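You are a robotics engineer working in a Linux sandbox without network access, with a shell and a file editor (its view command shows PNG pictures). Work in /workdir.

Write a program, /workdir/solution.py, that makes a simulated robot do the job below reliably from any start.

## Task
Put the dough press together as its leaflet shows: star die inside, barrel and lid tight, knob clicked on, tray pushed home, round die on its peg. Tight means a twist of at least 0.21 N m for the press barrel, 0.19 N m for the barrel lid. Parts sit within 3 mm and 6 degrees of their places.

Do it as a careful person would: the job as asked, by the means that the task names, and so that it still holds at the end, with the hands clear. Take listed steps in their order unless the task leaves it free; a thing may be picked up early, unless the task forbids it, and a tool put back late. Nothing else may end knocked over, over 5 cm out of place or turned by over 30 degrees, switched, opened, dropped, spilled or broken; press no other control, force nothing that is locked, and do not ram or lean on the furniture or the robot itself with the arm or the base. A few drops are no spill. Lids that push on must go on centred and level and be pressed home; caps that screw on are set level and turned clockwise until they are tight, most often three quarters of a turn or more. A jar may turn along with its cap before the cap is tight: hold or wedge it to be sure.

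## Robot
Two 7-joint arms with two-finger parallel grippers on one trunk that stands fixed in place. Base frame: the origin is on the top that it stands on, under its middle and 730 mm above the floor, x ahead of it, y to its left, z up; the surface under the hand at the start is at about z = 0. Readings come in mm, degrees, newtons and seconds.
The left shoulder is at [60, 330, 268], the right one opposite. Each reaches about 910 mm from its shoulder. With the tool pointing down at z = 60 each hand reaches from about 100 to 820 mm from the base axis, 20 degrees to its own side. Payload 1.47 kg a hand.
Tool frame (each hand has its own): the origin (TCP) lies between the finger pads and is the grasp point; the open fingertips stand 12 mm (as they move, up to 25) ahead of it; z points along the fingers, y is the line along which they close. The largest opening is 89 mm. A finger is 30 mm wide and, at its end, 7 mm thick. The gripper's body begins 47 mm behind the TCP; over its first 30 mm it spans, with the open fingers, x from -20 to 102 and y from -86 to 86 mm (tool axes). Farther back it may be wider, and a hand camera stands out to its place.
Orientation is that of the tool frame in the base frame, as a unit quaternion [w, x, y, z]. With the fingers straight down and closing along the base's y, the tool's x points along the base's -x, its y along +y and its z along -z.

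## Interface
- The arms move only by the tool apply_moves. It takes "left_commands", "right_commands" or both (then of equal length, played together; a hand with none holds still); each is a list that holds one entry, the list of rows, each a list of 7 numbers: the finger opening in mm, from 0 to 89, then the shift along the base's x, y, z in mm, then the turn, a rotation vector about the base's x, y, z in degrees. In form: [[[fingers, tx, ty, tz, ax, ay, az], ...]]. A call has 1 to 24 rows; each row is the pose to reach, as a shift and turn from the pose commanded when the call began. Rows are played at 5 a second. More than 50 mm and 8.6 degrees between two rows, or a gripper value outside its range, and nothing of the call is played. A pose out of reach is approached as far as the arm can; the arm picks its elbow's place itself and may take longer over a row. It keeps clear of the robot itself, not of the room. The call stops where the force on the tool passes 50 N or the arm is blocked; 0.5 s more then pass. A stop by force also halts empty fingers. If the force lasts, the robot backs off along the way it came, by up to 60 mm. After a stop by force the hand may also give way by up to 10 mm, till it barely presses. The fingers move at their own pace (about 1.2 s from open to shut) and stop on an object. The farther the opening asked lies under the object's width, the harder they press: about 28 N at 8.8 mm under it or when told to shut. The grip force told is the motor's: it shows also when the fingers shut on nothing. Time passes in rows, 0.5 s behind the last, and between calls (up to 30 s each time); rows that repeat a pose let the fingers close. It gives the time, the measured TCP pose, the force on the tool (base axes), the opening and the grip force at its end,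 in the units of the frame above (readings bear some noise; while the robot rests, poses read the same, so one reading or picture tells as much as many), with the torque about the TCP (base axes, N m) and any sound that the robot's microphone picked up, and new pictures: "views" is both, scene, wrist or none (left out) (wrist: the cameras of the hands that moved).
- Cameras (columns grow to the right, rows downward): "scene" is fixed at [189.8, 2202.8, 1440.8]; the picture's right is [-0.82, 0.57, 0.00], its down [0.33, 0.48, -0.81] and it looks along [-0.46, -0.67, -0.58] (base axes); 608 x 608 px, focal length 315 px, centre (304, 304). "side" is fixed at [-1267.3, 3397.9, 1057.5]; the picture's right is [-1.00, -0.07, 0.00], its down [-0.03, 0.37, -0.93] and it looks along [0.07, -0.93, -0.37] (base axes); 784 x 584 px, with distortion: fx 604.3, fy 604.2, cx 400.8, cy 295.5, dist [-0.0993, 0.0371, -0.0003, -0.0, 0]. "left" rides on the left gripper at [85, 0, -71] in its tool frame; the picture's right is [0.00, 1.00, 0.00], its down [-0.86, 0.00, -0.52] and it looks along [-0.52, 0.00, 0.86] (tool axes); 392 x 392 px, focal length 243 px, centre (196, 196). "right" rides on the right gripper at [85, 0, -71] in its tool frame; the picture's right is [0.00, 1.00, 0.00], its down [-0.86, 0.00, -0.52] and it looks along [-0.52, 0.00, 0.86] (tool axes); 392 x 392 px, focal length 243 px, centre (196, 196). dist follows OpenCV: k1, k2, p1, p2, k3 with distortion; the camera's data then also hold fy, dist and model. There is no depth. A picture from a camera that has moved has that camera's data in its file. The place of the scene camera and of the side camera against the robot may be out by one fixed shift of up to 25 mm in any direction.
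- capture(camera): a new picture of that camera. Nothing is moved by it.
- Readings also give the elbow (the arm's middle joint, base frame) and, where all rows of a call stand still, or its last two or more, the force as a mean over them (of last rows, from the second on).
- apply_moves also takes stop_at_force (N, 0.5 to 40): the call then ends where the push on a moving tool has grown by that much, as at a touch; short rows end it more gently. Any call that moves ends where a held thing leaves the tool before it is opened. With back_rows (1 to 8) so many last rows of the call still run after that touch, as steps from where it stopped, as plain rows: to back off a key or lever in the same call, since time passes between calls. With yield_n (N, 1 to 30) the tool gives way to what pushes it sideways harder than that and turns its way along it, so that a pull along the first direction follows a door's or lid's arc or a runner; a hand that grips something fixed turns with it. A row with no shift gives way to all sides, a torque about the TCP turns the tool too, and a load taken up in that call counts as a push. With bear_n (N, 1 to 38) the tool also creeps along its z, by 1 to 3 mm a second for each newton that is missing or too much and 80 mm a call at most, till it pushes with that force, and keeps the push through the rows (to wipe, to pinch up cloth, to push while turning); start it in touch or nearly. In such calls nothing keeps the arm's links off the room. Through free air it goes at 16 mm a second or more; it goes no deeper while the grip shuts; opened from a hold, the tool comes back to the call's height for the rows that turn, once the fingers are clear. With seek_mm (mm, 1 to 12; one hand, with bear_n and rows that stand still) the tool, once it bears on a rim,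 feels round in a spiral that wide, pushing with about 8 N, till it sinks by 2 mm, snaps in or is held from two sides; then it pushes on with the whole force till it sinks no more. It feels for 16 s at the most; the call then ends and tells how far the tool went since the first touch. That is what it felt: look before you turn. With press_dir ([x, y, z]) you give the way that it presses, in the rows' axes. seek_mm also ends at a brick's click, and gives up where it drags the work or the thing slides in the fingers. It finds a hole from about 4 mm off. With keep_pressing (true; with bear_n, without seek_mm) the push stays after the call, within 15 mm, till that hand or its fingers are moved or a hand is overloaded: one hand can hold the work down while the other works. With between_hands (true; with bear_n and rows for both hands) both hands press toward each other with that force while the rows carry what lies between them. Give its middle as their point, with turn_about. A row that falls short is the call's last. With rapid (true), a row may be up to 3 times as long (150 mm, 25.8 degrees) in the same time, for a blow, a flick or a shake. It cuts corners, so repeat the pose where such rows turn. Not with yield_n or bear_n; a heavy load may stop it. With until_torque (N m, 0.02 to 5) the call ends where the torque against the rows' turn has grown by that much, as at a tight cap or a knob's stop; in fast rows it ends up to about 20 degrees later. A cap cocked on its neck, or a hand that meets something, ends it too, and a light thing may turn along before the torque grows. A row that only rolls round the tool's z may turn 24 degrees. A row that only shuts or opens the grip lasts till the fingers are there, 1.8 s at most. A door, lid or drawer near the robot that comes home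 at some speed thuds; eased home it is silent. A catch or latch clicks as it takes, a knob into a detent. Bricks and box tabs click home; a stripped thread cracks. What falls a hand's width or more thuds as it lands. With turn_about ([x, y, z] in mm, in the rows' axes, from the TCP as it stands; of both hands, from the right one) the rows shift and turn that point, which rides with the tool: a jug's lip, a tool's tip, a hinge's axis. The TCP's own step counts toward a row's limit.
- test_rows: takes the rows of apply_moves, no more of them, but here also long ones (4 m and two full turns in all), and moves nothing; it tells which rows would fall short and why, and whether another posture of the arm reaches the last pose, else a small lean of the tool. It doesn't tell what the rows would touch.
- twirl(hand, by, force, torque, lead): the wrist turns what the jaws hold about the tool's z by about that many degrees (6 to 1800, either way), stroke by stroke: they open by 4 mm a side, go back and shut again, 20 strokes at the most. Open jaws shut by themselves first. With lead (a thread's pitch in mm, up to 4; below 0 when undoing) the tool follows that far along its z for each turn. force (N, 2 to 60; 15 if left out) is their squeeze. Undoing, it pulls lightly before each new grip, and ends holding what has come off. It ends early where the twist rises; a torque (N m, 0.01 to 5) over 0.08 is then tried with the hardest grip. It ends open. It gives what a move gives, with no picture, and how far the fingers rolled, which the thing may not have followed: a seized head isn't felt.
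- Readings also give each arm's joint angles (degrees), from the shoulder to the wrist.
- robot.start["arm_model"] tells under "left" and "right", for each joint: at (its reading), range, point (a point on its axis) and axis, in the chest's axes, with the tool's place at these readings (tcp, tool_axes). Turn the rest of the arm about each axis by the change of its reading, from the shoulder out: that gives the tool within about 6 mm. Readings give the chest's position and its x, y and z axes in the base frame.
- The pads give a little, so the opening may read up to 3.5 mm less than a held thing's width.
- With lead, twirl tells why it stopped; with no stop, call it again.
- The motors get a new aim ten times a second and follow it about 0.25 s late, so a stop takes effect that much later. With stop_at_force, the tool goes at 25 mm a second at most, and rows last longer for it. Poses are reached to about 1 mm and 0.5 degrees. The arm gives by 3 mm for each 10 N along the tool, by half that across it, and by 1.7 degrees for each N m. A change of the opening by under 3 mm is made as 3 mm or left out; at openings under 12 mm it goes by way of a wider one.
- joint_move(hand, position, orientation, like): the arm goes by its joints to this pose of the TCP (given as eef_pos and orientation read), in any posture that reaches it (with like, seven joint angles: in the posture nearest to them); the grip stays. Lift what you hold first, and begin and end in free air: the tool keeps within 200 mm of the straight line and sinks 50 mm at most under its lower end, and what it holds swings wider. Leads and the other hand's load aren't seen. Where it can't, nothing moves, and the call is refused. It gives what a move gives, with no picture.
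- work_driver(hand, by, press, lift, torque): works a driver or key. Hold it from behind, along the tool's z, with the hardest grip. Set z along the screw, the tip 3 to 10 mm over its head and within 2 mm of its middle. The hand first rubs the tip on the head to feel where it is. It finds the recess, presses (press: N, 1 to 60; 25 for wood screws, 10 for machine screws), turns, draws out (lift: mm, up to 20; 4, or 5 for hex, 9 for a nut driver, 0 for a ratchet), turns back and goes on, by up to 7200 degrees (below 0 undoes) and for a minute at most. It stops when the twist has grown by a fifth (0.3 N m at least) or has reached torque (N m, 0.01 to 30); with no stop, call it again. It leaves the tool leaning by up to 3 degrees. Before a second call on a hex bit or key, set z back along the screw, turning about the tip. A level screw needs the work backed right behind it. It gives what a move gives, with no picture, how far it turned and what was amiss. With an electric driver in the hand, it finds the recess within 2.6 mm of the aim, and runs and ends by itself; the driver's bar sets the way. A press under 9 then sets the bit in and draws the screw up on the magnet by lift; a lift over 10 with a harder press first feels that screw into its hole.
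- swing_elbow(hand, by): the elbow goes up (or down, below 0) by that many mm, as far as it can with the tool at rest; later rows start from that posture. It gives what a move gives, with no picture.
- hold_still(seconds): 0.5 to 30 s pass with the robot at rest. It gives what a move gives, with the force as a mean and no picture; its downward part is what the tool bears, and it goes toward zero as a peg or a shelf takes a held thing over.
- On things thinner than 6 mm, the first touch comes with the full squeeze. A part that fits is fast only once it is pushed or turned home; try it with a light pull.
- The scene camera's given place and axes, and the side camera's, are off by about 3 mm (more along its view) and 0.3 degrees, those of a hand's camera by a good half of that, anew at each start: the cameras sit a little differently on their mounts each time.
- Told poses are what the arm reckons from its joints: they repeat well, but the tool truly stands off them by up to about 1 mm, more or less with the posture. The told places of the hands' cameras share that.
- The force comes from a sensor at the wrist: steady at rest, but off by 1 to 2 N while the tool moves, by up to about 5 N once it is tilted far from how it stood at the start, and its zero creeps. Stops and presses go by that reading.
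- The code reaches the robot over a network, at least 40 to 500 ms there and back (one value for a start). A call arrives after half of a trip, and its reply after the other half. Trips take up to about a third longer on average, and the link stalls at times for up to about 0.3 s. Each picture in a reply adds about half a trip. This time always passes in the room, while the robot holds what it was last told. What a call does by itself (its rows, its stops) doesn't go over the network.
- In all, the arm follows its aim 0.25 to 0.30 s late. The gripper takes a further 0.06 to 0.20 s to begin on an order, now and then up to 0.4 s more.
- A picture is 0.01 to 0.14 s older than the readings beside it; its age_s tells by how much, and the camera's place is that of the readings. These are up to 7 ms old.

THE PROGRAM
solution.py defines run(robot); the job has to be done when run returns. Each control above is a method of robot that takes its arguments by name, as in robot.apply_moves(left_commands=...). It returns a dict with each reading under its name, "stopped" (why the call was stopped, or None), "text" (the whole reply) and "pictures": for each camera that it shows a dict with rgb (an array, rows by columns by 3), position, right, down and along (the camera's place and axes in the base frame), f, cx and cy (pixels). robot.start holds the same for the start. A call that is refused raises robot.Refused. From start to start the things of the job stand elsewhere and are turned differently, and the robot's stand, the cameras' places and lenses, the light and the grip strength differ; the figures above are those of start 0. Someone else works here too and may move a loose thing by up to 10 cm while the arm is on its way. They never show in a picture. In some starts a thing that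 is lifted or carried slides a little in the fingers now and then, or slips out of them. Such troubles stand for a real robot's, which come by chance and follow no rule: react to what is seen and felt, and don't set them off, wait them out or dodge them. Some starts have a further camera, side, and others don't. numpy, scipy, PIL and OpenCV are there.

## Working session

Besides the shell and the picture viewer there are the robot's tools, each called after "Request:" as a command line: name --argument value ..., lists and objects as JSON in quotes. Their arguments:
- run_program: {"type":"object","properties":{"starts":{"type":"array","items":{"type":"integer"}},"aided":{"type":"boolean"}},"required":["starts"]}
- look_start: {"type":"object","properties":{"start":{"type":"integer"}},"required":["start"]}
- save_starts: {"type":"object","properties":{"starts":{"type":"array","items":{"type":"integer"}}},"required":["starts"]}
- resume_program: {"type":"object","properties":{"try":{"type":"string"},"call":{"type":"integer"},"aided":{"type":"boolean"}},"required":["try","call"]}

Start 0 reads:
clock: 0.0
left_eef_pos: [384.5, 73.5, 301.1]
left_orientation: [0.0, 0.0, 1.0, -0.001]
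left_force: [0.0, 0.0, 0.0]
left_moment: [0.0, 0.0, 0.0]
left_grip_width: 89.0
left_finger_force: 0.0
left_joint angles: [39.8, -12.7, -1.3, 118.3, -0.3, 74.3, -141.5]
left_elbow: [51.0, 339.8, 564.9]
right_eef_pos: [410.0, -368.8, 309.8]
right_orientation: [-0.001, 0.0, 1.0, 0.0]
right_force: [0.0, 0.0, 0.0]
right_moment: [0.0, 0.0, 0.0]
right_grip_width: 89.0
right_finger_force: 0.1
right_joint angles: [-57.3, -33.9, 38.9, 126.4, 20.7, 81.8, 153.4]
right_elbow: [17.9, -203.0, 533.9]
chest position: [-0.2, 0.2, 268.1]
chest axes: [[1.0, 0.0, 0.0], [0.0, 1.0, 0.0], [0.0, 0.0, 1.0]]
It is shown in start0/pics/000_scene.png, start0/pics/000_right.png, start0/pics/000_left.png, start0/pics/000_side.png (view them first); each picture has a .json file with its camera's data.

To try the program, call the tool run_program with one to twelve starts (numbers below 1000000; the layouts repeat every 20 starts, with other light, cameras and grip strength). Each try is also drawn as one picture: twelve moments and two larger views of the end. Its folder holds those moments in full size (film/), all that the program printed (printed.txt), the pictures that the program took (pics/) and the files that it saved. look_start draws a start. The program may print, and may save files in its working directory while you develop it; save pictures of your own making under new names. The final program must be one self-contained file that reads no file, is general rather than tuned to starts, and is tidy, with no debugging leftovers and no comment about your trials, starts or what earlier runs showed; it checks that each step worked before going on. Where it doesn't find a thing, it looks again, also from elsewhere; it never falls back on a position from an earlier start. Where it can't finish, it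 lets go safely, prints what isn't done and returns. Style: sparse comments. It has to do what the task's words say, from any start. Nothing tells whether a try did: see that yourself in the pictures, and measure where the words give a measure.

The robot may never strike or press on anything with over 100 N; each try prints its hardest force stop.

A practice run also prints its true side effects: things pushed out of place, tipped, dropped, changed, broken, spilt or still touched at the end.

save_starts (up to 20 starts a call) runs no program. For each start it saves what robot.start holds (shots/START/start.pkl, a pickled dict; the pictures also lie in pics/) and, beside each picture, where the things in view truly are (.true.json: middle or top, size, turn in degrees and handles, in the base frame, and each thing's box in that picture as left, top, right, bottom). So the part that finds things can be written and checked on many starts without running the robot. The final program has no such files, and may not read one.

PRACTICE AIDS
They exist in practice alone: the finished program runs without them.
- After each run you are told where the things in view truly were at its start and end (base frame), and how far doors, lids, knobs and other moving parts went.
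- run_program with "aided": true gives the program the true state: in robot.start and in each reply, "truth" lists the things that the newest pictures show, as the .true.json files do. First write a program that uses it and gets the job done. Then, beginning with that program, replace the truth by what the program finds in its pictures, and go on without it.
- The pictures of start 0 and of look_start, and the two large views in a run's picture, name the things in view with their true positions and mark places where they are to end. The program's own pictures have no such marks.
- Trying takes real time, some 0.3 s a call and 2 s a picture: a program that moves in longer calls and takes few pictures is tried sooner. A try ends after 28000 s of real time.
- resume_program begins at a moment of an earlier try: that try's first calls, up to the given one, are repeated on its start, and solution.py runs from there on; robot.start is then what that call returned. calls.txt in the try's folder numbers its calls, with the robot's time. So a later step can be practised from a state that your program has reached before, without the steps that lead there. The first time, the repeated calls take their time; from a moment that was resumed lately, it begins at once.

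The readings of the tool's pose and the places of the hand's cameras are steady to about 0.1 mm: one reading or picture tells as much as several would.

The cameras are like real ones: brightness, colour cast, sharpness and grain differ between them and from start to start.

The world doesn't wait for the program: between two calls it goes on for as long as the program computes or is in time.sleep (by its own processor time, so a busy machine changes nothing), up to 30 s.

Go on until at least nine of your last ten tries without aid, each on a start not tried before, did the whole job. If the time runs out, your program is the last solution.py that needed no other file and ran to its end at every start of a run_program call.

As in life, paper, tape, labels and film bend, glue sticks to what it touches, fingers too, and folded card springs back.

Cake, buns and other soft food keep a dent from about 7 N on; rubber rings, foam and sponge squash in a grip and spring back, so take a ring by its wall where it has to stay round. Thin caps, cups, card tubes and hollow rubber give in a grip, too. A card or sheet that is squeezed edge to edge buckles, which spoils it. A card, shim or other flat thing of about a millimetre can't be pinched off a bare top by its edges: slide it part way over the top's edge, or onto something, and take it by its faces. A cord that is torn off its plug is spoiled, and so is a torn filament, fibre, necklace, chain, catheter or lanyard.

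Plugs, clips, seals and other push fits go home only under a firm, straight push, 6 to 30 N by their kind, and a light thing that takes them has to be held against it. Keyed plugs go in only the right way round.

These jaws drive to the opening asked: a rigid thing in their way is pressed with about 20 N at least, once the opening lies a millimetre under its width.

```bash
cd /workdir; ls -laR . | head -50; cat start0/pics/*.json; nproc; python3 -c "import cv2, scipy, numpy; print(cv2.__version__, scipy.__version__, numpy.__version__)"; python3 --version
```

```text
.:
total 16
drwxr-xr-x  4 agent agent 4096 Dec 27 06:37 .
drwxr-xr-x 22 root  root  4096 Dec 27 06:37 ..
drwxr-xr-x  2 agent agent 4096 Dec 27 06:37 pics
drwxr-xr-x  3 agent agent 4096 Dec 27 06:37 start0

./pics:
total 8
drwxr-xr-x 2 agent agent 4096 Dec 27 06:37 .
drwxr-xr-x 4 agent agent 4096 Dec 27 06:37 ..

./start0:
total 12
drwxr-xr-x 3 agent agent 4096 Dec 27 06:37 .
drwxr-xr-x 4 agent agent 4096 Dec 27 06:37 ..
drwxr-xr-x 2 agent agent 4096 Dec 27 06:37 pics

./start0/pics:
total 1612
drwxr-xr-x 2 agent agent   4096 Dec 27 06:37 .
drwxr-xr-x 3 agent agent   4096 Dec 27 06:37 ..
-rw-r--r-- 1 agent agent    192 Jan  1  1970 000_left.json
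-rw-r--r-- 1 agent agent 217939 Jan  1  1970 000_left.png
-rw-r--r-- 1 agent agent    191 Jan  1  1970 000_right.json
-rw-r--r-- 1 agent agent 225689 Jan  1  1970 000_right.png
-rw-r--r-- 1 agent agent    196 Jan  1  1970 000_scene.json
-rw-r--r-- 1 agent agent 538451 Jan  1  1970 000_scene.png
-rw-r--r-- 1 agent agent    277 Jan  1  1970 000_side.json
-rw-r--r-- 1 agent agent 634835 Jan  1  1970 000_side.png
{"position": [300.1, 73.4, 371.7], "right": [0.0002, 1.0, -0.0031], "down": [0.8564, 0.0014, 0.5163], "along": [0.5163, -0.0028, -0.8564], "f": 242.6, "cx": 196.0, "cy": 196.0, "age_s": 0.026}{"position": [325.1, -369.2, 380.8], "right": [0.0, 1.0, -0.0016], "down": [0.8575, 0.0008, 0.5146], "along": [0.5146, -0.0014, -0.8575], "f": 242.6, "cx": 196.0, "cy": 196.0, "age_s": 0.052}{"position": [189.8, 2202.8, 1440.8], "right": [-0.8225, 0.5687, 0.0], "down": [0.3317, 0.4797, -0.8123], "along": [-0.462, -0.6682, -0.5832], "f": 315.3, "cx": 304.0, "cy": 304.0, "age_s": 0.083}{"position": [-1267.3, 3397.9, 1057.5], "right": [-0.9975, -0.0702, 0.0], "down": [-0.0259, 0.3682, -0.9294], "along": [0.0652, -0.9271, -0.3691], "f": 604.3, "cx": 400.8, "cy": 295.5, "fy": 604.2, "dist": [-0.0993, 0.0371, -0.0003, -0.0, 0], "model": "radial", "age_s": 0.069}2
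4.12.0 1.16.1 2.3.5
Python 3.13.15
```

View /workdir/start0/pics/000_scene.png

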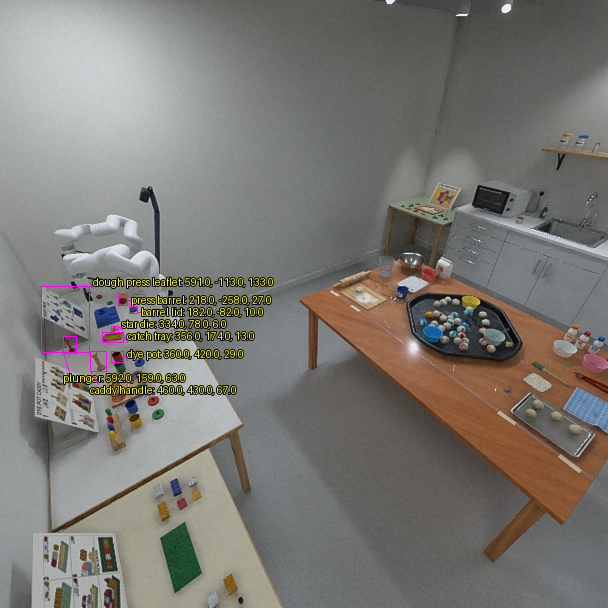

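View /workdir/start0/pics/000_right.png

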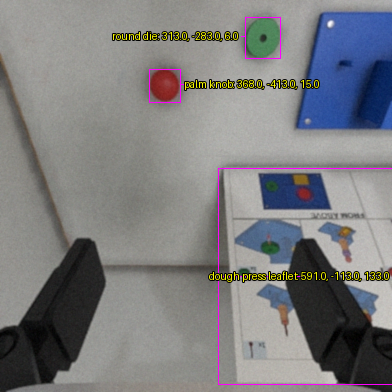

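View /workdir/start0/pics/000_left.png

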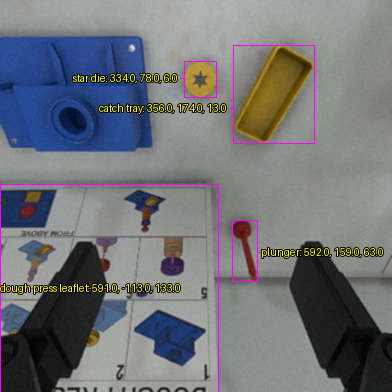

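View /workdir/start0/pics/000_side.png

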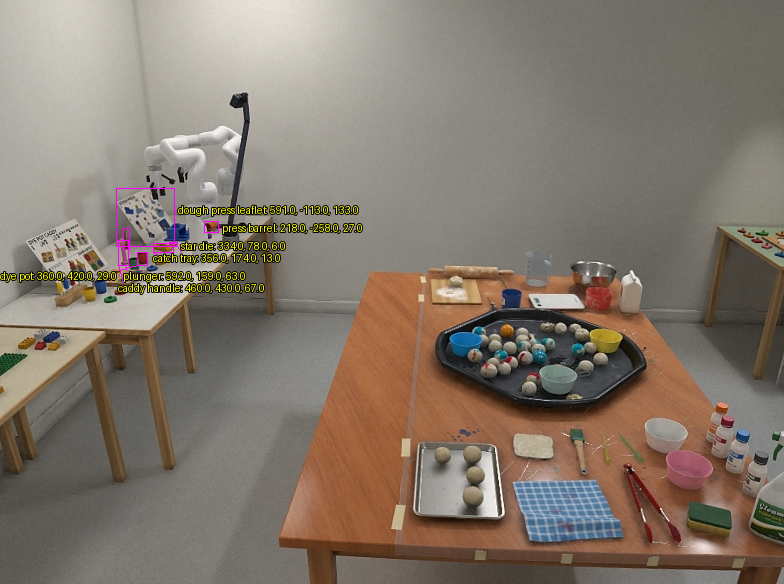

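Request:
save_starts --starts '[0,1,2,3,4,5,6,7,8,9,10,11,12,13,14,15,16,17,18,19]'

```text
shots/0: start.pkl, pics/000_scene.true.json, pics/000_right.true.json, pics/000_left.true.json, pics/000_side.true.json
shots/1: start.pkl, pics/000_scene.true.json, pics/000_right.true.json, pics/000_left.true.json, pics/000_side.true.json
shots/2: start.pkl, pics/000_scene.true.json, pics/000_right.true.json, pics/000_left.true.json, pics/000_side.true.json
shots/3: start.pkl, pics/000_scene.true.json, pics/000_right.true.json, pics/000_left.true.json, pics/000_side.true.json
shots/4: start.pkl, pics/000_scene.true.json, pics/000_right.true.json, pics/000_left.true.json, pics/000_side.true.json
shots/5: start.pkl, pics/000_scene.true.json, pics/000_right.true.json, pics/000_left.true.json, pics/000_side.true.json
shots/6: start.pkl, pics/000_scene.true.json, pics/000_right.true.json, pics/000_left.true.json, pics/000_side.true.json
shots/7: start.pkl, pics/000_scene.true.json, pics/000_right.true.json, pics/000_left.true.json, pics/000_side.true.json
shots/8: start.pkl, pics/000_scene.true.json, pics/000_right.true.json, pics/000_left.true.json, pics/000_side.true.json
shots/9: start.pkl, pics/000_scene.true.json, pics/000_right.true.json, pics/000_left.true.json, pics/000_side.true.json
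shots/10: start.pkl, pics/000_scene.true.json, pics/000_right.true.json, pics/000_left.true.json, pics/000_side.true.json
shots/11: start.pkl, pics/000_scene.true.json, pics/000_right.true.json, pics/000_left.true.json, pics/000_side.true.json
shots/12: start.pkl, pics/000_scene.true.json, pics/000_right.true.json, pics/000_left.true.json, pics/000_side.true.json
shots/13: start.pkl, pics/000_scene.true.json, pics/000_right.true.json, pics/000_left.true.json, pics/000_side.true.json
shots/14: start.pkl, pics/000_scene.true.json, pics/000_right.true.json, pics/000_left.true.json, pics/000_side.true.json
shots/15: start.pkl, pics/000_scene.true.json, pics/000_right.true.json, pics/000_left.true.json, pics/000_side.true.json
shots/16: start.pkl, pics/000_scene.true.json, pics/000_right.true.json, pics/000_left.true.json, pics/000_side.true.json
shots/17: start.pkl, pics/000_scene.true.json, pics/000_right.true.json, pics/000_left.true.json, pics/000_side.true.json
shots/18: start.pkl, pics/000_scene.true.json, pics/000_right.true.json, pics/000_left.true.json, pics/000_side.true.json
shots/19: start.pkl, pics/000_scene.true.json, pics/000_right.true.json, pics/000_left.true.json, pics/000_side.true.json
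```

```bash
cd /workdir; ls shots/0 shots/0/pics; for c in scene right left side; do echo $c; cat shots/0/pics/000_$c.true.json; echo; done; python3 -c "
import pickle
s=pickle.load(open('shots/0/start.pkl','rb'))
for k,v in s.items():
    if k=='pictures':
        for c,p in v.items(): print(c,{a:(b.shape if a=='rgb' else b) for a,b in p.items()})
    else: print(k,repr(v))
"
```

```text
shots/0:
pics
start.pkl

shots/0/pics:
000_left.json
000_left.png
000_left.true.json
000_right.json
000_right.png
000_right.true.json
000_scene.json
000_scene.png
000_scene.true.json
000_side.json
000_side.png
000_side.true.json
scene
{"time_s": 0.0, "things": [{"name": "star die", "centre": [334.0, 78.0, 6.0], "size": [43.0, 43.0, 12.0], "yaw": -93.0, "tilt": 0, "foot_top_z": [0.0, 12.0], "box": [111, 326, 118, 332]}, {"name": "plunger", "centre": [592.0, 159.0, 63.0], "size": [35.0, 35.0, 125.0], "yaw": -108.0, "tilt": 0, "foot_top_z": [0.0, 125.0], "box": [63, 336, 76, 353]}, {"name": "catch tray", "centre": [356.0, 174.0, 13.0], "size": [56.0, 115.0, 26.0], "yaw": 66.0, "tilt": 0, "foot_top_z": [0.0, 26.0], "box": [102, 332, 123, 342]}, {"name": "round die", "centre": [313.0, -283.0, 6.0], "size": [43.0, 43.0, 12.0], "yaw": 31.0, "tilt": 0, "foot_top_z": [0.0, 12.0]}, {"name": "press barrel", "centre": [218.0, -258.0, 27.0], "size": [60.0, 60.0, 105.0], "yaw": -98.0, "tilt": 95, "foot_top_z": [-8.0, 62.0], "box": [118, 293, 127, 305]}, {"name": "barrel lid", "centre": [182.0, -82.0, 10.0], "size": [56.0, 56.0, 20.0], "yaw": 133.0, "tilt": 0, "foot_top_z": [0.0, 20.0], "box": [129, 306, 137, 313]}, {"name": "palm knob", "centre": [368.0, -413.0, 15.0], "size": [42.0, 42.0, 30.0], "yaw": -84.0, "tilt": 0, "foot_top_z": [0.0, 30.0]}, {"name": "dough press leaflet", "centre": [591.0,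 -113.0, 133.0], "size": [420.0, 193.0, 265.0], "yaw": -90.0, "tilt": 0, "foot_top_z": [0.0, 265.0], "box": [41, 286, 89, 352]}, {"name": "caddy handle", "centre": [460.0, 430.0, 67.0], "size": [44.0, 44.0, 134.0], "yaw": -90.0, "tilt": 0, "foot_top_z": [0.0, 134.0], "box": [90, 351, 106, 371]}, {"name": "dye pot", "centre": [360.0, 420.0, 29.0], "size": [52.0, 51.0, 58.0], "yaw": -90.0, "tilt": 0, "foot_top_z": [0.0, 58.0], "box": [111, 351, 123, 362]}]}
right
{"time_s": 0.0, "things": [{"name": "star die", "centre": [334.0, 78.0, 6.0], "size": [43.0, 43.0, 12.0], "yaw": -93.0, "tilt": 0, "foot_top_z": [0.0, 12.0]}, {"name": "plunger", "centre": [592.0, 159.0, 63.0], "size": [35.0, 35.0, 125.0], "yaw": -108.0, "tilt": 0, "foot_top_z": [0.0, 125.0]}, {"name": "catch tray", "centre": [356.0, 174.0, 13.0], "size": [56.0, 115.0, 26.0], "yaw": 66.0, "tilt": 0, "foot_top_z": [0.0, 26.0]}, {"name": "round die", "centre": [313.0, -283.0, 6.0], "size": [43.0, 43.0, 12.0], "yaw": 31.0, "tilt": 0, "foot_top_z": [0.0, 12.0], "box": [245, 17, 280, 58]}, {"name": "press barrel", "centre": [218.0, -258.0, 27.0], "size": [60.0, 60.0, 105.0], "yaw": -98.0, "tilt": 95, "foot_top_z": [-8.0, 62.0]}, {"name": "barrel lid", "centre": [182.0, -82.0, 10.0], "size": [56.0, 56.0, 20.0], "yaw": 133.0, "tilt": 0, "foot_top_z": [0.0, 20.0]}, {"name": "palm knob", "centre": [368.0, -413.0, 15.0], "size": [42.0, 42.0, 30.0], "yaw": -84.0, "tilt": 0, "foot_top_z": [0.0, 30.0], "box": [149, 69, 180, 102]}, {"name": "dough press leaflet", "centre": [591.0, -113.0, 133.0], "size": [420.0, 193.0, 265.0], "yaw": -90.0, "tilt": 0, "foot_top_z": [0.0, 265.0], "box": [218, 168, 392, 384]}, {"name": "caddy handle", "centre": [460.0, 430.0, 67.0], "size": [44.0, 44.0, 134.0], "yaw": -90.0, "tilt": 0, "foot_top_z":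 [0.0, 134.0]}, {"name": "dye pot", "centre": [360.0, 420.0, 29.0], "size": [52.0, 51.0, 58.0], "yaw": -90.0, "tilt": 0, "foot_top_z": [0.0, 58.0]}]}
left
{"time_s": 0.0, "things": [{"name": "star die", "centre": [334.0, 78.0, 6.0], "size": [43.0, 43.0, 12.0], "yaw": -93.0, "tilt": 0, "foot_top_z": [0.0, 12.0], "box": [184, 61, 216, 97]}, {"name": "plunger", "centre": [592.0, 159.0, 63.0], "size": [35.0, 35.0, 125.0], "yaw": -108.0, "tilt": 0, "foot_top_z": [0.0, 125.0], "box": [232, 220, 257, 281]}, {"name": "catch tray", "centre": [356.0, 174.0, 13.0], "size": [56.0, 115.0, 26.0], "yaw": 66.0, "tilt": 0, "foot_top_z": [0.0, 26.0], "box": [233, 45, 314, 143]}, {"name": "round die", "centre": [313.0, -283.0, 6.0], "size": [43.0, 43.0, 12.0], "yaw": 31.0, "tilt": 0, "foot_top_z": [0.0, 12.0]}, {"name": "press barrel", "centre": [218.0, -258.0, 27.0], "size": [60.0, 60.0, 105.0], "yaw": -98.0, "tilt": 95, "foot_top_z": [-8.0, 62.0]}, {"name": "barrel lid", "centre": [182.0, -82.0, 10.0], "size": [56.0, 56.0, 20.0], "yaw": 133.0, "tilt": 0, "foot_top_z": [0.0, 20.0]}, {"name": "palm knob", "centre": [368.0, -413.0, 15.0], "size": [42.0, 42.0, 30.0], "yaw": -84.0, "tilt": 0, "foot_top_z": [0.0, 30.0]}, {"name": "dough press leaflet", "centre": [591.0, -113.0, 133.0], "size": [420.0, 193.0, 265.0], "yaw": -90.0, "tilt": 0, "foot_top_z": [0.0, 265.0], "box": [0, 184, 218, 392]}, {"name": "caddy handle", "centre": [460.0, 430.0, 67.0], "size": [44.0, 44.0, 134.0], "yaw": -90.0, "tilt": 0, "foot_top_z": [0.0, 134.0]}, {"name": "dye pot", "centre": [360.0, 420.0, 29.0], "size": [52.0, 51.0, 58.0], "yaw": -90.0, "tilt": 0, "foot_top_z": [0.0, 58.0]}]}
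side
{"time_s": 0.0, "things": [{"name": "star die", "centre": [334.0, 78.0, 6.0], "size": [43.0, 43.0, 12.0], "yaw": -93.0, "tilt": 0, "foot_top_z": [0.0, 12.0], "box": [169, 242, 177, 246]}, {"name": "plunger", "centre": [592.0, 159.0, 63.0], "size": [35.0, 35.0, 125.0], "yaw": -108.0, "tilt": 0, "foot_top_z": [0.0, 125.0], "box": [123, 228, 129, 249]}, {"name": "catch tray", "centre": [356.0, 174.0, 13.0], "size": [56.0, 115.0, 26.0], "yaw": 66.0, "tilt": 0, "foot_top_z": [0.0, 26.0], "box": [153, 243, 173, 252]}, {"name": "round die", "centre": [313.0, -283.0, 6.0], "size": [43.0, 43.0, 12.0], "yaw": 31.0, "tilt": 0, "foot_top_z": [0.0, 12.0]}, {"name": "press barrel", "centre": [218.0, -258.0, 27.0], "size": [60.0, 60.0, 105.0], "yaw": -98.0, "tilt": 95, "foot_top_z": [-8.0, 62.0], "box": [204, 221, 218, 232]}, {"name": "barrel lid", "centre": [182.0, -82.0, 10.0], "size": [56.0, 56.0, 20.0], "yaw": 133.0, "tilt": 0, "foot_top_z": [0.0, 20.0]}, {"name": "palm knob", "centre": [368.0, -413.0, 15.0], "size": [42.0, 42.0, 30.0], "yaw": -84.0, "tilt": 0, "foot_top_z": [0.0, 30.0]}, {"name": "dough press leaflet", "centre": [591.0, -113.0, 133.0], "size": [420.0, 193.0, 265.0], "yaw": -90.0, "tilt": 0, "foot_top_z": [0.0, 265.0], "box": [116, 188, 174, 246]}, {"name": "caddy handle", "centre": [460.0, 430.0, 67.0], "size": [44.0, 44.0, 134.0], "yaw": -90.0, "tilt": 0, "foot_top_z": [0.0, 134.0], "box": [118, 240, 128, 265]}, {"name": "dye pot", "centre": [360.0, 420.0, 29.0], "size": [52.0, 51.0, 58.0], "yaw": -90.0, "tilt": 0, "foot_top_z": [0.0, 58.0], "box": [137, 252, 147, 265]}]}
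stopped None
text 'clock: 0.0\nleft_eef_pos: [384.5, 73.5, 301.1]\nleft_orientation: [0.0, 0.0, 1.0, -0.001]\nleft_force: [0.0, 0.0, 0.0]\nleft_moment: [0.0, 0.0, 0.0]\nleft_grip_width: 89.0\nleft_finger_force: 0.0\nleft_joint angles: [39.8, -12.7, -1.3, 118.3, -0.3, 74.3, -141.5]\nleft_elbow: [51.0, 339.8, 564.9]\nright_eef_pos: [410.0, -368.8, 309.8]\nright_orientation: [-0.001, 0.0, 1.0, 0.0]\nright_force: [0.0, 0.0, 0.0]\nright_moment: [0.0, 0.0, 0.0]\nright_grip_width: 89.0\nright_finger_force: 0.1\nright_joint angles: [-57.3, -33.9, 38.9, 126.4, 20.7, 81.8, 153.4]\nright_elbow: [17.9, -203.0, 533.9]\nchest position: [-0.2, 0.2, 268.1]\nchest axes: [[1.0, 0.0, 0.0], [0.0, 1.0, 0.0], [0.0, 0.0, 1.0]]'
clock 0.0
left_eef_pos [384.5, 73.5, 301.1]
left_orientation [0.0, 0.0, 1.0, -0.001]
left_force [0.0, 0.0, 0.0]
left_moment [0.0, 0.0, 0.0]
left_grip_width 89.0
left_finger_force 0.0
left_joint angles [39.8, -12.7, -1.3, 118.3, -0.3, 74.3, -141.5]
left_elbow [51.0, 339.8, 564.9]
right_eef_pos [410.0, -368.8, 309.8]
right_orientation [-0.001, 0.0, 1.0, 0.0]
right_force [0.0, 0.0, 0.0]
right_moment [0.0, 0.0, 0.0]
right_grip_width 89.0
right_finger_force 0.1
right_joint angles [-57.3, -33.9, 38.9, 126.4, 20.7, 81.8, 153.4]
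right_elbow [17.9, -203.0, 533.9]
chest position [-0.2, 0.2, 268.1]
chest axes [[1.0, 0.0, 0.0], [0.0, 1.0, 0.0], [0.0, 0.0, 1.0]]
scene {'position': array([ 189.8, 2202.8, 1440.8]), 'right': array([-0.8225,  0.5687,  0.    ]), 'down': array([ 0.3317,  0.4797, -0.8123]), 'along': array([-0.462 , -0.6682, -0.5832]), 'f': 315.3, 'cx': 304.0, 'cy': 304.0, 'age_s': 0.083, 'rgb': (608, 608, 3)}
right {'position': array([ 325.1, -369.2,  380.8]), 'right': array([ 0.    ,  1.    , -0.0016]), 'down': array([8.575e-01, 8.000e-04, 5.146e-01]), 'along': array([ 0.5146, -0.0014, -0.8575]), 'f': 242.6, 'cx': 196.0, 'cy': 196.0, 'age_s': 0.052, 'rgb': (392, 392, 3)}
left {'position': array([300.1,  73.4, 371.7]), 'right': array([ 2.0e-04,  1.0e+00, -3.1e-03]), 'down': array([0.8564, 0.0014, 0.5163]), 'along': array([ 0.5163, -0.0028, -0.8564]), 'f': 242.6, 'cx': 196.0, 'cy': 196.0, 'age_s': 0.026, 'rgb': (392, 392, 3)}
side {'position': array([-1267.3,  3397.9,  1057.5]), 'right': array([-0.9975, -0.0702,  0.    ]), 'down': array([-0.0259,  0.3682, -0.9294]), 'along': array([ 0.0652, -0.9271, -0.3691]), 'f': 604.3, 'cx': 400.8, 'cy': 295.5, 'fy': 604.2, 'dist': array([-0.0993,  0.0371, -0.0003, -0.    ,  0.    ]), 'model': 'radial', 'age_s': 0.069, 'rgb': (584, 784, 3)}
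arm_model {'left': {'at': [39.78, -12.73, -1.35, 118.34, -0.29, 74.32, -141.46], 'range': [[-175.0, 175.0], [-116.0, 118.0], [-175.0, 175.0], [-3.0, 181.0], [-175.0, 175.0], [-95.0, 178.0], [-175.0, 175.0]], 'point': [[60.0, 330.0, 0.0], [60.0, 330.0, 0.0], [10.4, 371.3, 285.8], [50.5, 339.5, 297.4], [325.0, 121.3, 279.9], [325.0, 121.3, 279.9], [384.6, 73.8, 183.0]], 'axis': [[0.0, 0.0, -1.0], [0.6399, 0.7685, 0.0], [0.1694, -0.141, -0.9754], [0.6221, 0.7829, -0.0052], [-0.7532, 0.6002, 0.2691], [0.6232, 0.7821, -0.0003], [-0.0008, 0.001, 1.0]], 'slides': [False, False, False, False, False, False, False], 'tcp': [384.7, 73.7, 33.2], 'tool_axes': [[-1.0, 0.0001, -0.0008], [0.0001, 1.0, -0.001], [0.0008, -0.001, -1.0]]}, 'right': {'at': [-57.28, -33.92, 38.88, 126.42, 20.72, 81.84, 153.41], 'range': [[-175.0, 175.0], [-116.0, 118.0], [-175.0, 175.0], [-3.0, 181.0], [-175.0, 175.0], [-95.0, 178.0], [-175.0, 175.0]], 'point': [[60.0, -330.0, 0.0], [60.0, -330.0, 0.0], [-28.4, -192.4, 243.2], [17.7, -203.2, 266.0], [342.3, -335.0, 288.7], [342.3, -335.0, 288.7], [410.2, -369.0, 191.7]], 'axis': [[0.0, 0.0, 1.0], [0.8413, 0.5406, 0.0], [-0.3017, 0.4695, 0.8298], [0.3734, 0.859, -0.3503], [0.885, -0.443, -0.143], [0.4476, 0.8942, -0.0001], [-0.0011, 0.0005, -1.0]], 'slides': [False, False, False, False, False, False, False], 'tcp': [410.0, -368.9, 41.9], 'tool_axes': [[-1.0, 0.0, 0.0011], [0.0, 1.0, 0.0005], [-0.0011, 0.0005, -1.0]]}}
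```

```bash
cd /workdir; python3 -c "
import pickle,json,glob,os
for i in range(20):
    s=pickle.load(open(f'shots/{i}/start.pkl','rb'))
    print('---',i,s['left_eef_pos'],s['right_eef_pos'],s['left_orientation'],s['right_orientation'],s['chest position'],list(s['pictures']),[s['pictures'][c]['f'] for c in ('left','right')], s['pictures']['scene']['position'])
    t=json.load(open(f'shots/{i}/pics/000_scene.true.json'))
    for o in t['things']: print('   ',o['name'],o['centre'],o['size'],o['yaw'],o['tilt'],o['foot_top_z'],{k:v for k,v in o.items() if k not in ('name','centre','size','yaw','tilt','foot_top_z','box')})
"
```

```text
--- 0 [384.5, 73.5, 301.1] [410.0, -368.8, 309.8] [0.0, 0.0, 1.0, -0.001] [-0.001, 0.0, 1.0, 0.0] [-0.2, 0.2, 268.1] ['scene', 'right', 'left', 'side'] [242.6, 242.6] [ 189.8 2202.8 1440.8]
    star die [334.0, 78.0, 6.0] [43.0, 43.0, 12.0] -93.0 0 [0.0, 12.0] {}
    plunger [592.0, 159.0, 63.0] [35.0, 35.0, 125.0] -108.0 0 [0.0, 125.0] {}
    catch tray [356.0, 174.0, 13.0] [56.0, 115.0, 26.0] 66.0 0 [0.0, 26.0] {}
    round die [313.0, -283.0, 6.0] [43.0, 43.0, 12.0] 31.0 0 [0.0, 12.0] {}
    press barrel [218.0, -258.0, 27.0] [60.0, 60.0, 105.0] -98.0 95 [-8.0, 62.0] {}
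    barrel lid [182.0, -82.0, 10.0] [56.0, 56.0, 20.0] 133.0 0 [0.0, 20.0] {}
    palm knob [368.0, -413.0, 15.0] [42.0, 42.0, 30.0] -84.0 0 [0.0, 30.0] {}
    dough press leaflet [591.0, -113.0, 133.0] [420.0, 193.0, 265.0] -90.0 0 [0.0, 265.0] {}
    caddy handle [460.0, 430.0, 67.0] [44.0, 44.0, 134.0] -90.0 0 [0.0, 134.0] {}
    dye pot [360.0, 420.0, 29.0] [52.0, 51.0, 58.0] -90.0 0 [0.0, 58.0] {}
--- 1 [344.2, 186.3, 373.1] [370.0, -128.4, 375.5] [0.002, 0.0, 1.0, 0.002] [0.0, 0.0, 1.0, 0.0] [-0.1, 0.1, 267.9] ['scene', 'right', 'left', 'side'] [242.6, 242.6] [-87.    5.8 764.9]
    star die [232.0, 148.0, 6.0] [43.0, 43.0, 12.0] 115.0 0 [0.0, 12.0] {}
    plunger [121.0, 136.0, 63.0] [35.0, 35.0, 125.0] -120.0 0 [0.0, 125.0] {}
    catch tray [380.0, 383.0, 13.0] [56.0, 115.0, 26.0] -161.0 0 [0.0, 26.0] {}
    round die [207.0, -49.0, 6.0] [43.0, 43.0, 12.0] -65.0 0 [0.0, 12.0] {}
    press barrel [194.0, -246.0, 27.0] [60.0, 60.0, 105.0] 96.0 95 [-8.0, 62.0] {}
    barrel lid [467.0, -141.0, 10.0] [56.0, 56.0, 20.0] 87.0 0 [0.0, 20.0] {}
    palm knob [317.0, -187.0, 15.0] [42.0, 42.0, 30.0] 164.0 0 [0.0, 30.0] {}
    dough press leaflet [624.0, 10.0, 133.0] [420.0, 193.0, 265.0] -90.0 0 [0.0, 265.0] {}
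--- 2 [383.6, 80.9, 332.5] [335.3, -201.4, 375.3] [0.0, -0.001, 1.0, 0.0] [-0.001, -0.001, 1.0, 0.0] [0.1, 0.1, 267.9] ['scene', 'right', 'left', 'side'] [242.6, 242.6] [-8.130e+01 -2.000e-01  7.694e+02]
    star die [215.0, 63.0, 6.0] [43.0, 43.0, 12.0] -129.0 0 [0.0, 12.0] {}
    plunger [467.0, 272.0, 63.0] [35.0, 35.0, 125.0] 31.0 0 [0.0, 125.0] {}
    catch tray [206.0, 205.0, 13.0] [56.0, 115.0, 26.0] -65.0 0 [0.0, 26.0] {}
    round die [456.0, -203.0, 6.0] [43.0, 43.0, 12.0] -140.0 0 [0.0, 12.0] {}
    press barrel [226.0, -77.0, 27.0] [60.0, 60.0, 105.0] -98.0 95 [-8.0, 62.0] {}
    barrel lid [364.0, 199.0, 10.0] [56.0, 56.0, 20.0] -157.0 0 [0.0, 20.0] {}
    palm knob [289.0, -326.0, 15.0] [42.0, 42.0, 30.0] 155.0 0 [0.0, 30.0] {}
    dough press leaflet [613.0, -34.0, 133.0] [420.0, 193.0, 265.0] -89.0 0 [0.0, 265.0] {}
--- 3 [461.8, -34.1, 253.9] [66.5, -623.8, 358.2] [0.0, -0.001, 1.0, 0.0] [0.0, -0.001, 1.0, 0.0] [0.1, 0.1, 267.9] ['scene', 'right', 'left', 'side'] [242.6, 242.6] [-91.3 -30.7 766.4]
    star die [320.0, 165.0, 6.0] [43.0, 43.0, 12.0] 169.0 0 [0.0, 12.0] {}
    plunger [396.0, 80.0, 63.0] [35.0, 35.0, 125.0] -175.0 0 [0.0, 125.0] {}
    catch tray [178.0, -199.0, 13.0] [56.0, 115.0, 26.0] -34.0 0 [0.0, 26.0] {}
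    round die [324.0, -15.0, 6.0] [43.0, 43.0, 12.0] 162.0 0 [0.0, 12.0] {}
    press barrel [210.0, -549.0, 27.0] [60.0, 60.0, 105.0] 18.0 95 [-8.0, 62.0] {}
    barrel lid [415.0, -31.0, 10.0] [56.0, 56.0, 20.0] -5.0 0 [0.0, 20.0] {}
    palm knob [260.0, -377.0, 15.0] [42.0, 42.0, 30.0] -123.0 0 [0.0, 30.0] {}
    dough press leaflet [586.0, -180.0, 133.0] [420.0, 193.0, 265.0] -92.0 0 [0.0, 265.0] {}
    caddy handle [460.0, 330.0, 67.0] [44.0, 44.0, 134.0] -90.0 0 [0.0, 134.0] {}
    dye pot [360.0, 320.0, 29.0] [52.0, 51.0, 58.0] -90.0 0 [0.0, 58.0] {}
--- 4 [415.0, 205.8, 289.2] [444.7, -127.3, 285.7] [0.001, 0.001, 1.0, 0.0] [0.0, 0.001, 1.0, 0.0] [0.0, -0.1, 268.0] ['scene', 'right', 'left', 'side'] [242.6, 242.6] [ 351.5 2172.2 1367.4]
    star die [419.0, 213.0, 6.0] [43.0, 43.0, 12.0] 40.0 0 [0.0, 12.0] {}
    plunger [481.0, -8.0, 63.0] [35.0, 35.0, 125.0] 49.0 0 [0.0, 125.0] {}
    catch tray [200.0, 274.0, 13.0] [56.0, 115.0, 26.0] 147.0 0 [0.0, 26.0] {}
    round die [488.0, -160.0, 6.0] [43.0, 43.0, 12.0] 86.0 0 [0.0, 12.0] {}
    press barrel [349.0, -278.0, 27.0] [60.0, 60.0, 105.0] 178.0 95 [-8.0, 62.0] {}
    barrel lid [242.0, -133.0, 10.0] [56.0, 56.0, 20.0] -85.0 0 [0.0, 20.0] {}
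    dough press leaflet [624.0, 10.0, 133.0] [420.0, 193.0, 265.0] -90.0 0 [0.0, 265.0] {}
    caddy handle [460.0, 530.0, 67.0] [44.0, 44.0, 134.0] -90.0 0 [0.0, 134.0] {}
    dye pot [360.0, 520.0, 29.0] [52.0, 51.0, 58.0] -90.0 0 [0.0, 58.0] {}
    pot lid [260.0, 520.0, 11.0] [58.0, 58.0, 22.0] -90.0 0 [0.0, 22.0] {}
--- 5 [372.8, 119.7, 317.9] [389.4, -249.8, 326.6] [0.0, 0.0, 1.0, 0.0] [0.001, 0.0, 1.0, 0.001] [-0.0, -0.0, 267.9] ['scene', 'right', 'left', 'side'] [242.6, 242.6] [-87.7   9.  764.5]
    star die [225.0, 19.0, 6.0] [43.0, 43.0, 12.0] -96.0 0 [0.0, 12.0] {}
    plunger [473.0, 113.0, 63.0] [35.0, 35.0, 125.0] -163.0 0 [0.0, 125.0] {}
    catch tray [176.0, 142.0, 13.0] [56.0, 115.0, 26.0] -157.0 0 [0.0, 26.0] {}
    round die [144.0, -96.0, 6.0] [43.0, 43.0, 12.0] 8.0 0 [0.0, 12.0] {}
    press barrel [362.0, -248.0, 27.0] [60.0, 60.0, 105.0] -161.0 95 [-8.0, 62.0] {}
    barrel lid [477.0, 354.0, 10.0] [56.0, 56.0, 20.0] -132.0 0 [0.0, 20.0] {}
    palm knob [221.0, -100.0, 15.0] [42.0, 42.0, 30.0] 10.0 0 [0.0, 30.0] {}
    dough press leaflet [624.0, 10.0, 133.0] [420.0, 193.0, 265.0] -90.0 0 [0.0, 265.0] {}
--- 6 [413.5, 208.3, 276.8] [371.0, -126.4, 331.7] [0.0, 0.0, 1.0, 0.0] [0.0, 0.0, 1.0, 0.0] [0.0, 0.1, 267.9] ['scene', 'right', 'left', 'side'] [242.6, 242.6] [-1568.   2472.4  1273.6]
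    star die [356.0, 218.0, 6.0] [43.0, 43.0, 12.0] 54.0 0 [0.0, 12.0] {}
    plunger [467.0, 50.0, 63.0] [35.0, 35.0, 125.0] -32.0 0 [0.0, 125.0] {}
    catch tray [535.0, 373.0, 13.0] [56.0, 115.0, 26.0] 110.0 0 [0.0, 26.0] {}
    round die [299.0, -194.0, 6.0] [43.0, 43.0, 12.0] -34.0 0 [0.0, 12.0] {}
    press barrel [398.0, -329.0, 27.0] [60.0, 60.0, 105.0] 29.0 95 [-8.0, 62.0] {}
    barrel lid [378.0, 382.0, 10.0] [56.0, 56.0, 20.0] 69.0 0 [0.0, 20.0] {}
    palm knob [365.0, -118.0, 15.0] [42.0, 42.0, 30.0] 38.0 0 [0.0, 30.0] {}
    dough press leaflet [621.0, 62.0, 133.0] [420.0, 193.0, 265.0] -88.0 0 [0.0, 265.0] {}
    caddy handle [460.0, 580.0, 67.0] [44.0, 44.0, 134.0] -90.0 0 [0.0, 134.0] {}
    dye pot [360.0, 570.0, 29.0] [52.0, 51.0, 58.0] -90.0 0 [0.0, 58.0] {}
--- 7 [414.5, 206.0, 317.1] [378.0, -101.8, 335.9] [0.0, -0.001, 1.0, 0.0] [0.0, 0.0, 1.0, 0.0] [0.1, 0.1, 268.0] ['scene', 'right', 'left', 'side'] [242.6, 242.6] [ -33.6 2636.7  952.6]
    star die [470.0, 263.0, 6.0] [43.0, 43.0, 12.0] -170.0 0 [0.0, 12.0] {}
    plunger [483.0, 128.0, 63.0] [35.0, 35.0, 125.0] 11.0 0 [0.0, 125.0] {}
    catch tray [227.0, 237.0, 13.0] [56.0, 115.0, 26.0] -81.0 0 [0.0, 26.0] {}
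    round die [287.0, -186.0, 6.0] [43.0, 43.0, 12.0] 134.0 0 [0.0, 12.0] {}
    press barrel [411.0, -242.0, 27.0] [60.0, 60.0, 105.0] 126.0 95 [-8.0, 62.0] {}
    barrel lid [214.0, 51.0, 10.0] [56.0, 56.0, 20.0] 8.0 0 [0.0, 20.0] {}
    palm knob [480.0, -125.0, 15.0] [42.0, 42.0, 30.0] -79.0 0 [0.0, 30.0] {}
    dough press leaflet [624.0, 10.0, 133.0] [420.0, 193.0, 265.0] -90.0 0 [0.0, 265.0] {}
    caddy handle [460.0, 530.0, 67.0] [44.0, 44.0, 134.0] -90.0 0 [0.0, 134.0] {}
    dye pot [360.0, 520.0, 29.0] [52.0, 51.0, 58.0] -90.0 0 [0.0, 58.0] {}
--- 8 [422.4, 189.2, 284.3] [424.0, -185.7, 275.1] [0.0, -0.001, 1.0, 0.0] [0.001, -0.001, 1.0, 0.0] [0.1, 0.1, 268.2] ['scene', 'right', 'left', 'side'] [242.6, 242.6] [ 107.6 2338.1 1475.2]
    star die [294.0, 181.0, 6.0] [43.0, 43.0, 12.0] 106.0 0 [0.0, 12.0] {}
    plunger [189.0, 386.0, 63.0] [35.0, 35.0, 125.0] -159.0 0 [0.0, 125.0] {}
    catch tray [356.0, 356.0, 13.0] [56.0, 115.0, 26.0] -106.0 0 [0.0, 26.0] {}
    press barrel [382.0, -243.0, 27.0] [60.0, 60.0, 105.0] 174.0 95 [-8.0, 62.0] {}
    barrel lid [604.0, 262.0, 10.0] [56.0, 56.0, 20.0] 163.0 0 [0.0, 20.0] {}
    dough press leaflet [569.0, -51.0, 133.0] [420.0, 193.0, 265.0] -90.0 0 [0.0, 265.0] {}
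    caddy handle [460.0, 530.0, 67.0] [44.0, 44.0, 134.0] -90.0 0 [0.0, 134.0] {}
    dye pot [360.0, 520.0, 29.0] [52.0, 51.0, 58.0] -90.0 0 [0.0, 58.0] {}
--- 9 [318.5, 35.2, 383.8] [502.8, -349.2, 283.1] [0.0, 0.0, 1.0, 0.0] [0.0, 0.0, 1.0, 0.0] [0.1, -0.0, 268.1] ['scene', 'right', 'left', 'side'] [242.6, 242.6] [ 289.1 1997.2 1580.7]
    star die [399.0, 177.0, 6.0] [43.0, 43.0, 12.0] 110.0 0 [0.0, 12.0] {}
    plunger [468.0, 300.0, 63.0] [35.0, 35.0, 125.0] -57.0 0 [0.0, 125.0] {}
    catch tray [192.0, 194.0, 13.0] [56.0, 115.0, 26.0] -37.0 0 [0.0, 26.0] {}
    press barrel [348.0, -325.0, 27.0] [60.0, 60.0, 105.0] -69.0 95 [-8.0, 62.0] {}
    barrel lid [135.0, -26.0, 10.0] [56.0, 56.0, 20.0] -168.0 0 [0.0, 20.0] {}
    dough press leaflet [568.0, -8.0, 133.0] [420.0, 193.0, 265.0] -92.0 0 [0.0, 265.0] {}
--- 10 [354.1, 167.0, 353.8] [355.9, -164.5, 334.6] [0.0, 0.0, 1.0, 0.0] [0.0, 0.001, 1.0, -0.001] [0.0, -0.0, 268.1] ['scene', 'right', 'left', 'side'] [242.6, 242.6] [-8.710e+01 -4.000e-01  7.646e+02]
    star die [179.0, 21.0, 6.0] [43.0, 43.0, 12.0] -51.0 0 [0.0, 12.0] {}
    plunger [335.0, 175.0, 63.0] [35.0, 35.0, 125.0] 44.0 0 [0.0, 125.0] {}
    catch tray [366.0, 357.0, 13.0] [56.0, 115.0, 26.0] -146.0 0 [0.0, 26.0] {}
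    round die [335.0, -256.0, 6.0] [43.0, 43.0, 12.0] 37.0 0 [0.0, 12.0] {}
    press barrel [406.0, -67.0, 27.0] [60.0, 60.0, 105.0] 95.0 95 [-8.0, 62.0] {}
    barrel lid [166.0, 111.0, 10.0] [56.0, 56.0, 20.0] -142.0 0 [0.0, 20.0] {}
    palm knob [271.0, -331.0, 15.0] [42.0, 42.0, 30.0] 86.0 0 [0.0, 30.0] {}
    dough press leaflet [561.0, -57.0, 133.0] [420.0, 193.0, 265.0] -90.0 0 [0.0, 265.0] {}
    caddy handle [410.0, 480.0, 67.0] [44.0, 44.0, 134.0] -90.0 0 [0.0, 134.0] {}
    dye pot [310.0, 470.0, 29.0] [52.0, 51.0, 58.0] -90.0 0 [0.0, 58.0] {}
--- 11 [382.9, 80.4, 333.6] [415.3, -205.4, 312.9] [0.0, 0.0, 1.0, 0.0] [0.002, 0.0, 1.0, 0.0] [0.0, -0.0, 268.0] ['scene', 'right', 'left', 'side'] [242.6, 242.6] [ 535.9 1822.2 1440.4]
    star die [480.0, 141.0, 6.0] [43.0, 43.0, 12.0] -114.0 0 [0.0, 12.0] {}
    plunger [454.0, -42.0, 63.0] [35.0, 35.0, 125.0] -50.0 0 [0.0, 125.0] {}
    catch tray [385.0, 282.0, 13.0] [56.0, 115.0, 26.0] -121.0 0 [0.0, 26.0] {}
    round die [236.0, 44.0, 6.0] [43.0, 43.0, 12.0] 149.0 0 [0.0, 12.0] {}
    press barrel [243.0, -308.0, 27.0] [60.0, 60.0, 105.0] -135.0 95 [-8.0, 62.0] {}
    barrel lid [372.0, 170.0, 10.0] [56.0, 56.0, 20.0] 115.0 0 [0.0, 20.0] {}
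    palm knob [457.0, -258.0, 15.0] [42.0, 42.0, 30.0] 112.0 0 [0.0, 30.0] {}
    dough press leaflet [624.0, -90.0, 133.0] [420.0, 193.0, 265.0] -90.0 0 [0.0, 265.0] {}
    caddy handle [460.0, 430.0, 67.0] [44.0, 44.0, 134.0] -90.0 0 [0.0, 134.0] {}
--- 12 [373.3, 334.5, 313.9] [461.8, -31.8, 350.3] [0.0, 0.0, 1.0, 0.0] [0.0, 0.0, 1.0, 0.0] [-0.1, -0.0, 268.3] ['scene', 'right', 'left', 'side'] [242.6, 242.6] [ 216.8 3371.8  901.9]
    plunger [332.0, 283.0, 63.0] [35.0, 35.0, 125.0] 14.0 0 [0.0, 125.0] {}
    catch tray [183.0, 392.0, 13.0] [56.0, 115.0, 26.0] -2.0 0 [0.0, 26.0] {}
    press barrel [206.0, -333.0, 27.0] [60.0, 60.0, 105.0] -50.0 95 [-8.0, 62.0] {}
    barrel lid [359.0, 114.0, 10.0] [56.0, 56.0, 20.0] -62.0 0 [0.0, 20.0] {}
    dough press leaflet [524.0, 10.0, 133.0] [420.0, 193.0, 265.0] -90.0 0 [0.0, 265.0] {}
    caddy handle [360.0, 530.0, 67.0] [44.0, 44.0, 134.0] -90.0 0 [0.0, 134.0] {}
    dye pot [260.0, 520.0, 29.0] [52.0, 51.0, 58.0] -90.0 0 [0.0, 58.0] {}
    pot lid [160.0, 520.0, 11.0] [58.0, 58.0, 22.0] -90.0 0 [0.0, 22.0] {}
    dye pot [260.0, 620.0, 29.0] [52.0, 51.0, 58.0] -90.0 0 [0.0, 58.0] {}
--- 13 [372.8, 120.9, 358.5] [347.0, -180.9, 376.5] [0.002, -0.001, 1.0, 0.001] [0.0, -0.001, 1.0, 0.0] [-0.0, -0.0, 268.0] ['scene', 'right', 'left', 'side'] [242.6, 242.6] [ 462.8 -320.  1517. ]
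    star die [353.0, 249.0, 6.0] [43.0, 43.0, 12.0] 170.0 0 [0.0, 12.0] {}
    plunger [428.0, -3.0, 63.0] [35.0, 35.0, 125.0] 12.0 0 [0.0, 125.0] {}
    catch tray [115.0, 109.0, 13.0] [56.0, 115.0, 26.0] 69.0 0 [0.0, 26.0] {}
    round die [421.0, 133.0, 6.0] [43.0, 43.0, 12.0] -34.0 0 [0.0, 12.0] {}
    press barrel [361.0, -287.0, 27.0] [60.0, 60.0, 105.0] 80.0 95 [-8.0, 62.0] {}
    barrel lid [175.0, 231.0, 10.0] [56.0, 56.0, 20.0] -35.0 0 [0.0, 20.0] {}
    palm knob [374.0, -103.0, 15.0] [42.0, 42.0, 30.0] 178.0 0 [0.0, 30.0] {}
    dough press leaflet [574.0, 60.0, 133.0] [420.0, 193.0, 265.0] -90.0 0 [0.0, 265.0] {}
--- 14 [388.6, -48.9, 284.8] [339.6, -524.6, 364.0] [0.0, 0.0, 1.0, -0.001] [-0.002, -0.002, 1.0, 0.001] [-0.1, -0.1, 268.0] ['scene', 'right', 'left', 'side'] [242.6, 242.6] [ 467.5 2606.3 1155.5]
    star die [244.0, -221.0, 6.0] [43.0, 43.0, 12.0] 48.0 0 [0.0, 12.0] {}
    plunger [393.0, 121.0, 63.0] [35.0, 35.0, 125.0] 127.0 0 [0.0, 125.0] {}
    catch tray [188.0, 257.0, 13.0] [56.0, 115.0, 26.0] 165.0 0 [0.0, 26.0] {}
    press barrel [377.0, -359.0, 27.0] [60.0, 60.0, 105.0] 128.0 95 [-8.0, 62.0] {}
    barrel lid [452.0, 24.0, 10.0] [56.0, 56.0, 20.0] 90.0 0 [0.0, 20.0] {}
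    palm knob [205.0, -417.0, 15.0] [42.0, 42.0, 30.0] 81.0 0 [0.0, 30.0] {}
    dough press leaflet [626.0, -94.0, 133.0] [420.0, 193.0, 265.0] -90.0 0 [0.0, 265.0] {}
--- 15 [389.5, 249.6, 346.5] [389.2, -43.9, 324.4] [-0.001, -0.002, 1.0, -0.001] [-0.001, -0.001, 1.0, -0.001] [0.0, -0.2, 268.0] ['scene', 'right', 'left', 'side'] [242.6, 242.6] [ 415.8 2157.5 1315. ]
    star die [386.0, 375.0, 6.0] [43.0, 43.0, 12.0] 175.0 0 [0.0, 12.0] {}
    plunger [114.0, 73.0, 63.0] [35.0, 35.0, 125.0] -64.0 0 [0.0, 125.0] {}
    catch tray [213.0, 254.0, 13.0] [56.0, 115.0, 26.0] -135.0 0 [0.0, 26.0] {}
    round die [146.0, -45.0, 6.0] [43.0, 43.0, 12.0] 47.0 0 [0.0, 12.0] {}
    press barrel [355.0, -209.0, 27.0] [60.0, 60.0, 105.0] 16.0 95 [-8.0, 62.0] {}
    barrel lid [389.0, 214.0, 10.0] [56.0, 56.0, 20.0] 136.0 0 [0.0, 20.0] {}
    palm knob [405.0, -110.0, 15.0] [42.0, 42.0, 30.0] -47.0 0 [0.0, 30.0] {}
    dough press leaflet [571.0, 117.0, 133.0] [420.0, 193.0, 265.0] -88.0 0 [0.0, 265.0] {}
    caddy handle [410.0, 580.0, 67.0] [44.0, 44.0, 134.0] -90.0 0 [0.0, 134.0] {}
--- 16 [385.2, 71.5, 343.2] [361.3, -289.6, 333.9] [0.001, 0.0, 1.0, 0.0] [0.0, 0.001, 1.0, 0.0] [0.1, -0.1, 268.1] ['scene', 'right', 'left', 'side'] [242.6, 242.6] [-95.7 -13.4 759.4]
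    star die [359.0, 107.0, 6.0] [43.0, 43.0, 12.0] -49.0 0 [0.0, 12.0] {}
    plunger [189.0, -27.0, 63.0] [35.0, 35.0, 125.0] -113.0 0 [0.0, 125.0] {}
    catch tray [96.0, 174.0, 13.0] [56.0, 115.0, 26.0] -38.0 0 [0.0, 26.0] {}
    round die [323.0, -231.0, 6.0] [43.0, 43.0, 12.0] 5.0 0 [0.0, 12.0] {}
    press barrel [256.0, -419.0, 27.0] [60.0, 60.0, 105.0] -70.0 95 [-8.0, 62.0] {}
    barrel lid [359.0, 217.0, 10.0] [56.0, 56.0, 20.0] -73.0 0 [0.0, 20.0] {}
    palm knob [91.0, -118.0, 15.0] [42.0, 42.0, 30.0] -162.0 0 [0.0, 30.0] {}
    dough press leaflet [574.0, -40.0, 133.0] [420.0, 193.0, 265.0] -90.0 0 [0.0, 265.0] {}
--- 17 [356.3, 163.1, 362.7] [352.9, -168.4, 321.4] [0.0, 0.0, 1.0, 0.0] [0.001, -0.002, 1.0, -0.001] [-0.0, -0.0, 268.0] ['scene', 'right', 'left', 'side'] [242.6, 242.6] [-87.    5.5 764.9]
    star die [256.0, -25.0, 6.0] [43.0, 43.0, 12.0] -105.0 0 [0.0, 12.0] {}
    plunger [404.0, 164.0, 63.0] [35.0, 35.0, 125.0] 13.0 0 [0.0, 125.0] {}
    catch tray [204.0, 202.0, 13.0] [56.0, 115.0, 26.0] 51.0 0 [0.0, 26.0] {}
    round die [193.0, -113.0, 6.0] [43.0, 43.0, 12.0] -29.0 0 [0.0, 12.0] {}
    press barrel [134.0, -1.0, 27.0] [60.0, 60.0, 105.0] -146.0 95 [-8.0, 62.0] {}
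    barrel lid [319.0, 183.0, 10.0] [56.0, 56.0, 20.0] -18.0 0 [0.0, 20.0] {}
    palm knob [301.0, -180.0, 15.0] [42.0, 42.0, 30.0] 6.0 0 [0.0, 30.0] {}
    dough press leaflet [624.0, 10.0, 133.0] [420.0, 193.0, 265.0] -90.0 0 [0.0, 265.0] {}
--- 18 [380.2, 92.3, 316.4] [356.2, -162.6, 326.7] [0.001, 0.0, 1.0, 0.0] [0.0, 0.0, 1.0, 0.0] [-0.0, -0.2, 268.0] ['scene', 'right', 'left', 'side'] [242.6, 242.6] [ 421.9 2490.8  764.5]
    plunger [540.0, 352.0, 63.0] [35.0, 35.0, 125.0] 108.0 0 [0.0, 125.0] {}
    catch tray [332.0, 216.0, 13.0] [56.0, 115.0, 26.0] 15.0 0 [0.0, 26.0] {}
    press barrel [233.0, -243.0, 27.0] [60.0, 60.0, 105.0] 99.0 95 [-8.0, 62.0] {}
    barrel lid [186.0, 256.0, 10.0] [56.0, 56.0, 20.0] 165.0 0 [0.0, 20.0] {}
    palm knob [442.0, -300.0, 15.0] [42.0, 42.0, 30.0] 51.0 0 [0.0, 30.0] {}
    dough press leaflet [596.0, 35.0, 133.0] [420.0, 193.0, 265.0] -90.0 0 [0.0, 265.0] {}
--- 19 [382.8, 84.0, 314.6] [327.4, -214.4, 363.8] [0.001, -0.001, 1.0, 0.0] [0.0, -0.001, 1.0, 0.0] [0.1, -0.2, 268.0] ['scene', 'right', 'left', 'side'] [242.6, 242.6] [ 464.7 2088.7 1339.3]
    star die [231.0, 28.0, 6.0] [43.0, 43.0, 12.0] -93.0 0 [0.0, 12.0] {}
    plunger [475.0, -40.0, 63.0] [35.0, 35.0, 125.0] 179.0 0 [0.0, 125.0] {}
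    catch tray [298.0, 234.0, 13.0] [56.0, 115.0, 26.0] 29.0 0 [0.0, 26.0] {}
    press barrel [425.0, -199.0, 27.0] [60.0, 60.0, 105.0] 40.0 95 [-8.0, 62.0] {}
    barrel lid [482.0, 299.0, 10.0] [56.0, 56.0, 20.0] 162.0 0 [0.0, 20.0] {}
    palm knob [365.0, -338.0, 15.0] [42.0, 42.0, 30.0] 42.0 0 [0.0, 30.0] {}
    dough press leaflet [608.0, 29.0, 133.0] [420.0, 193.0, 265.0] -91.0 0 [0.0, 265.0] {}
```

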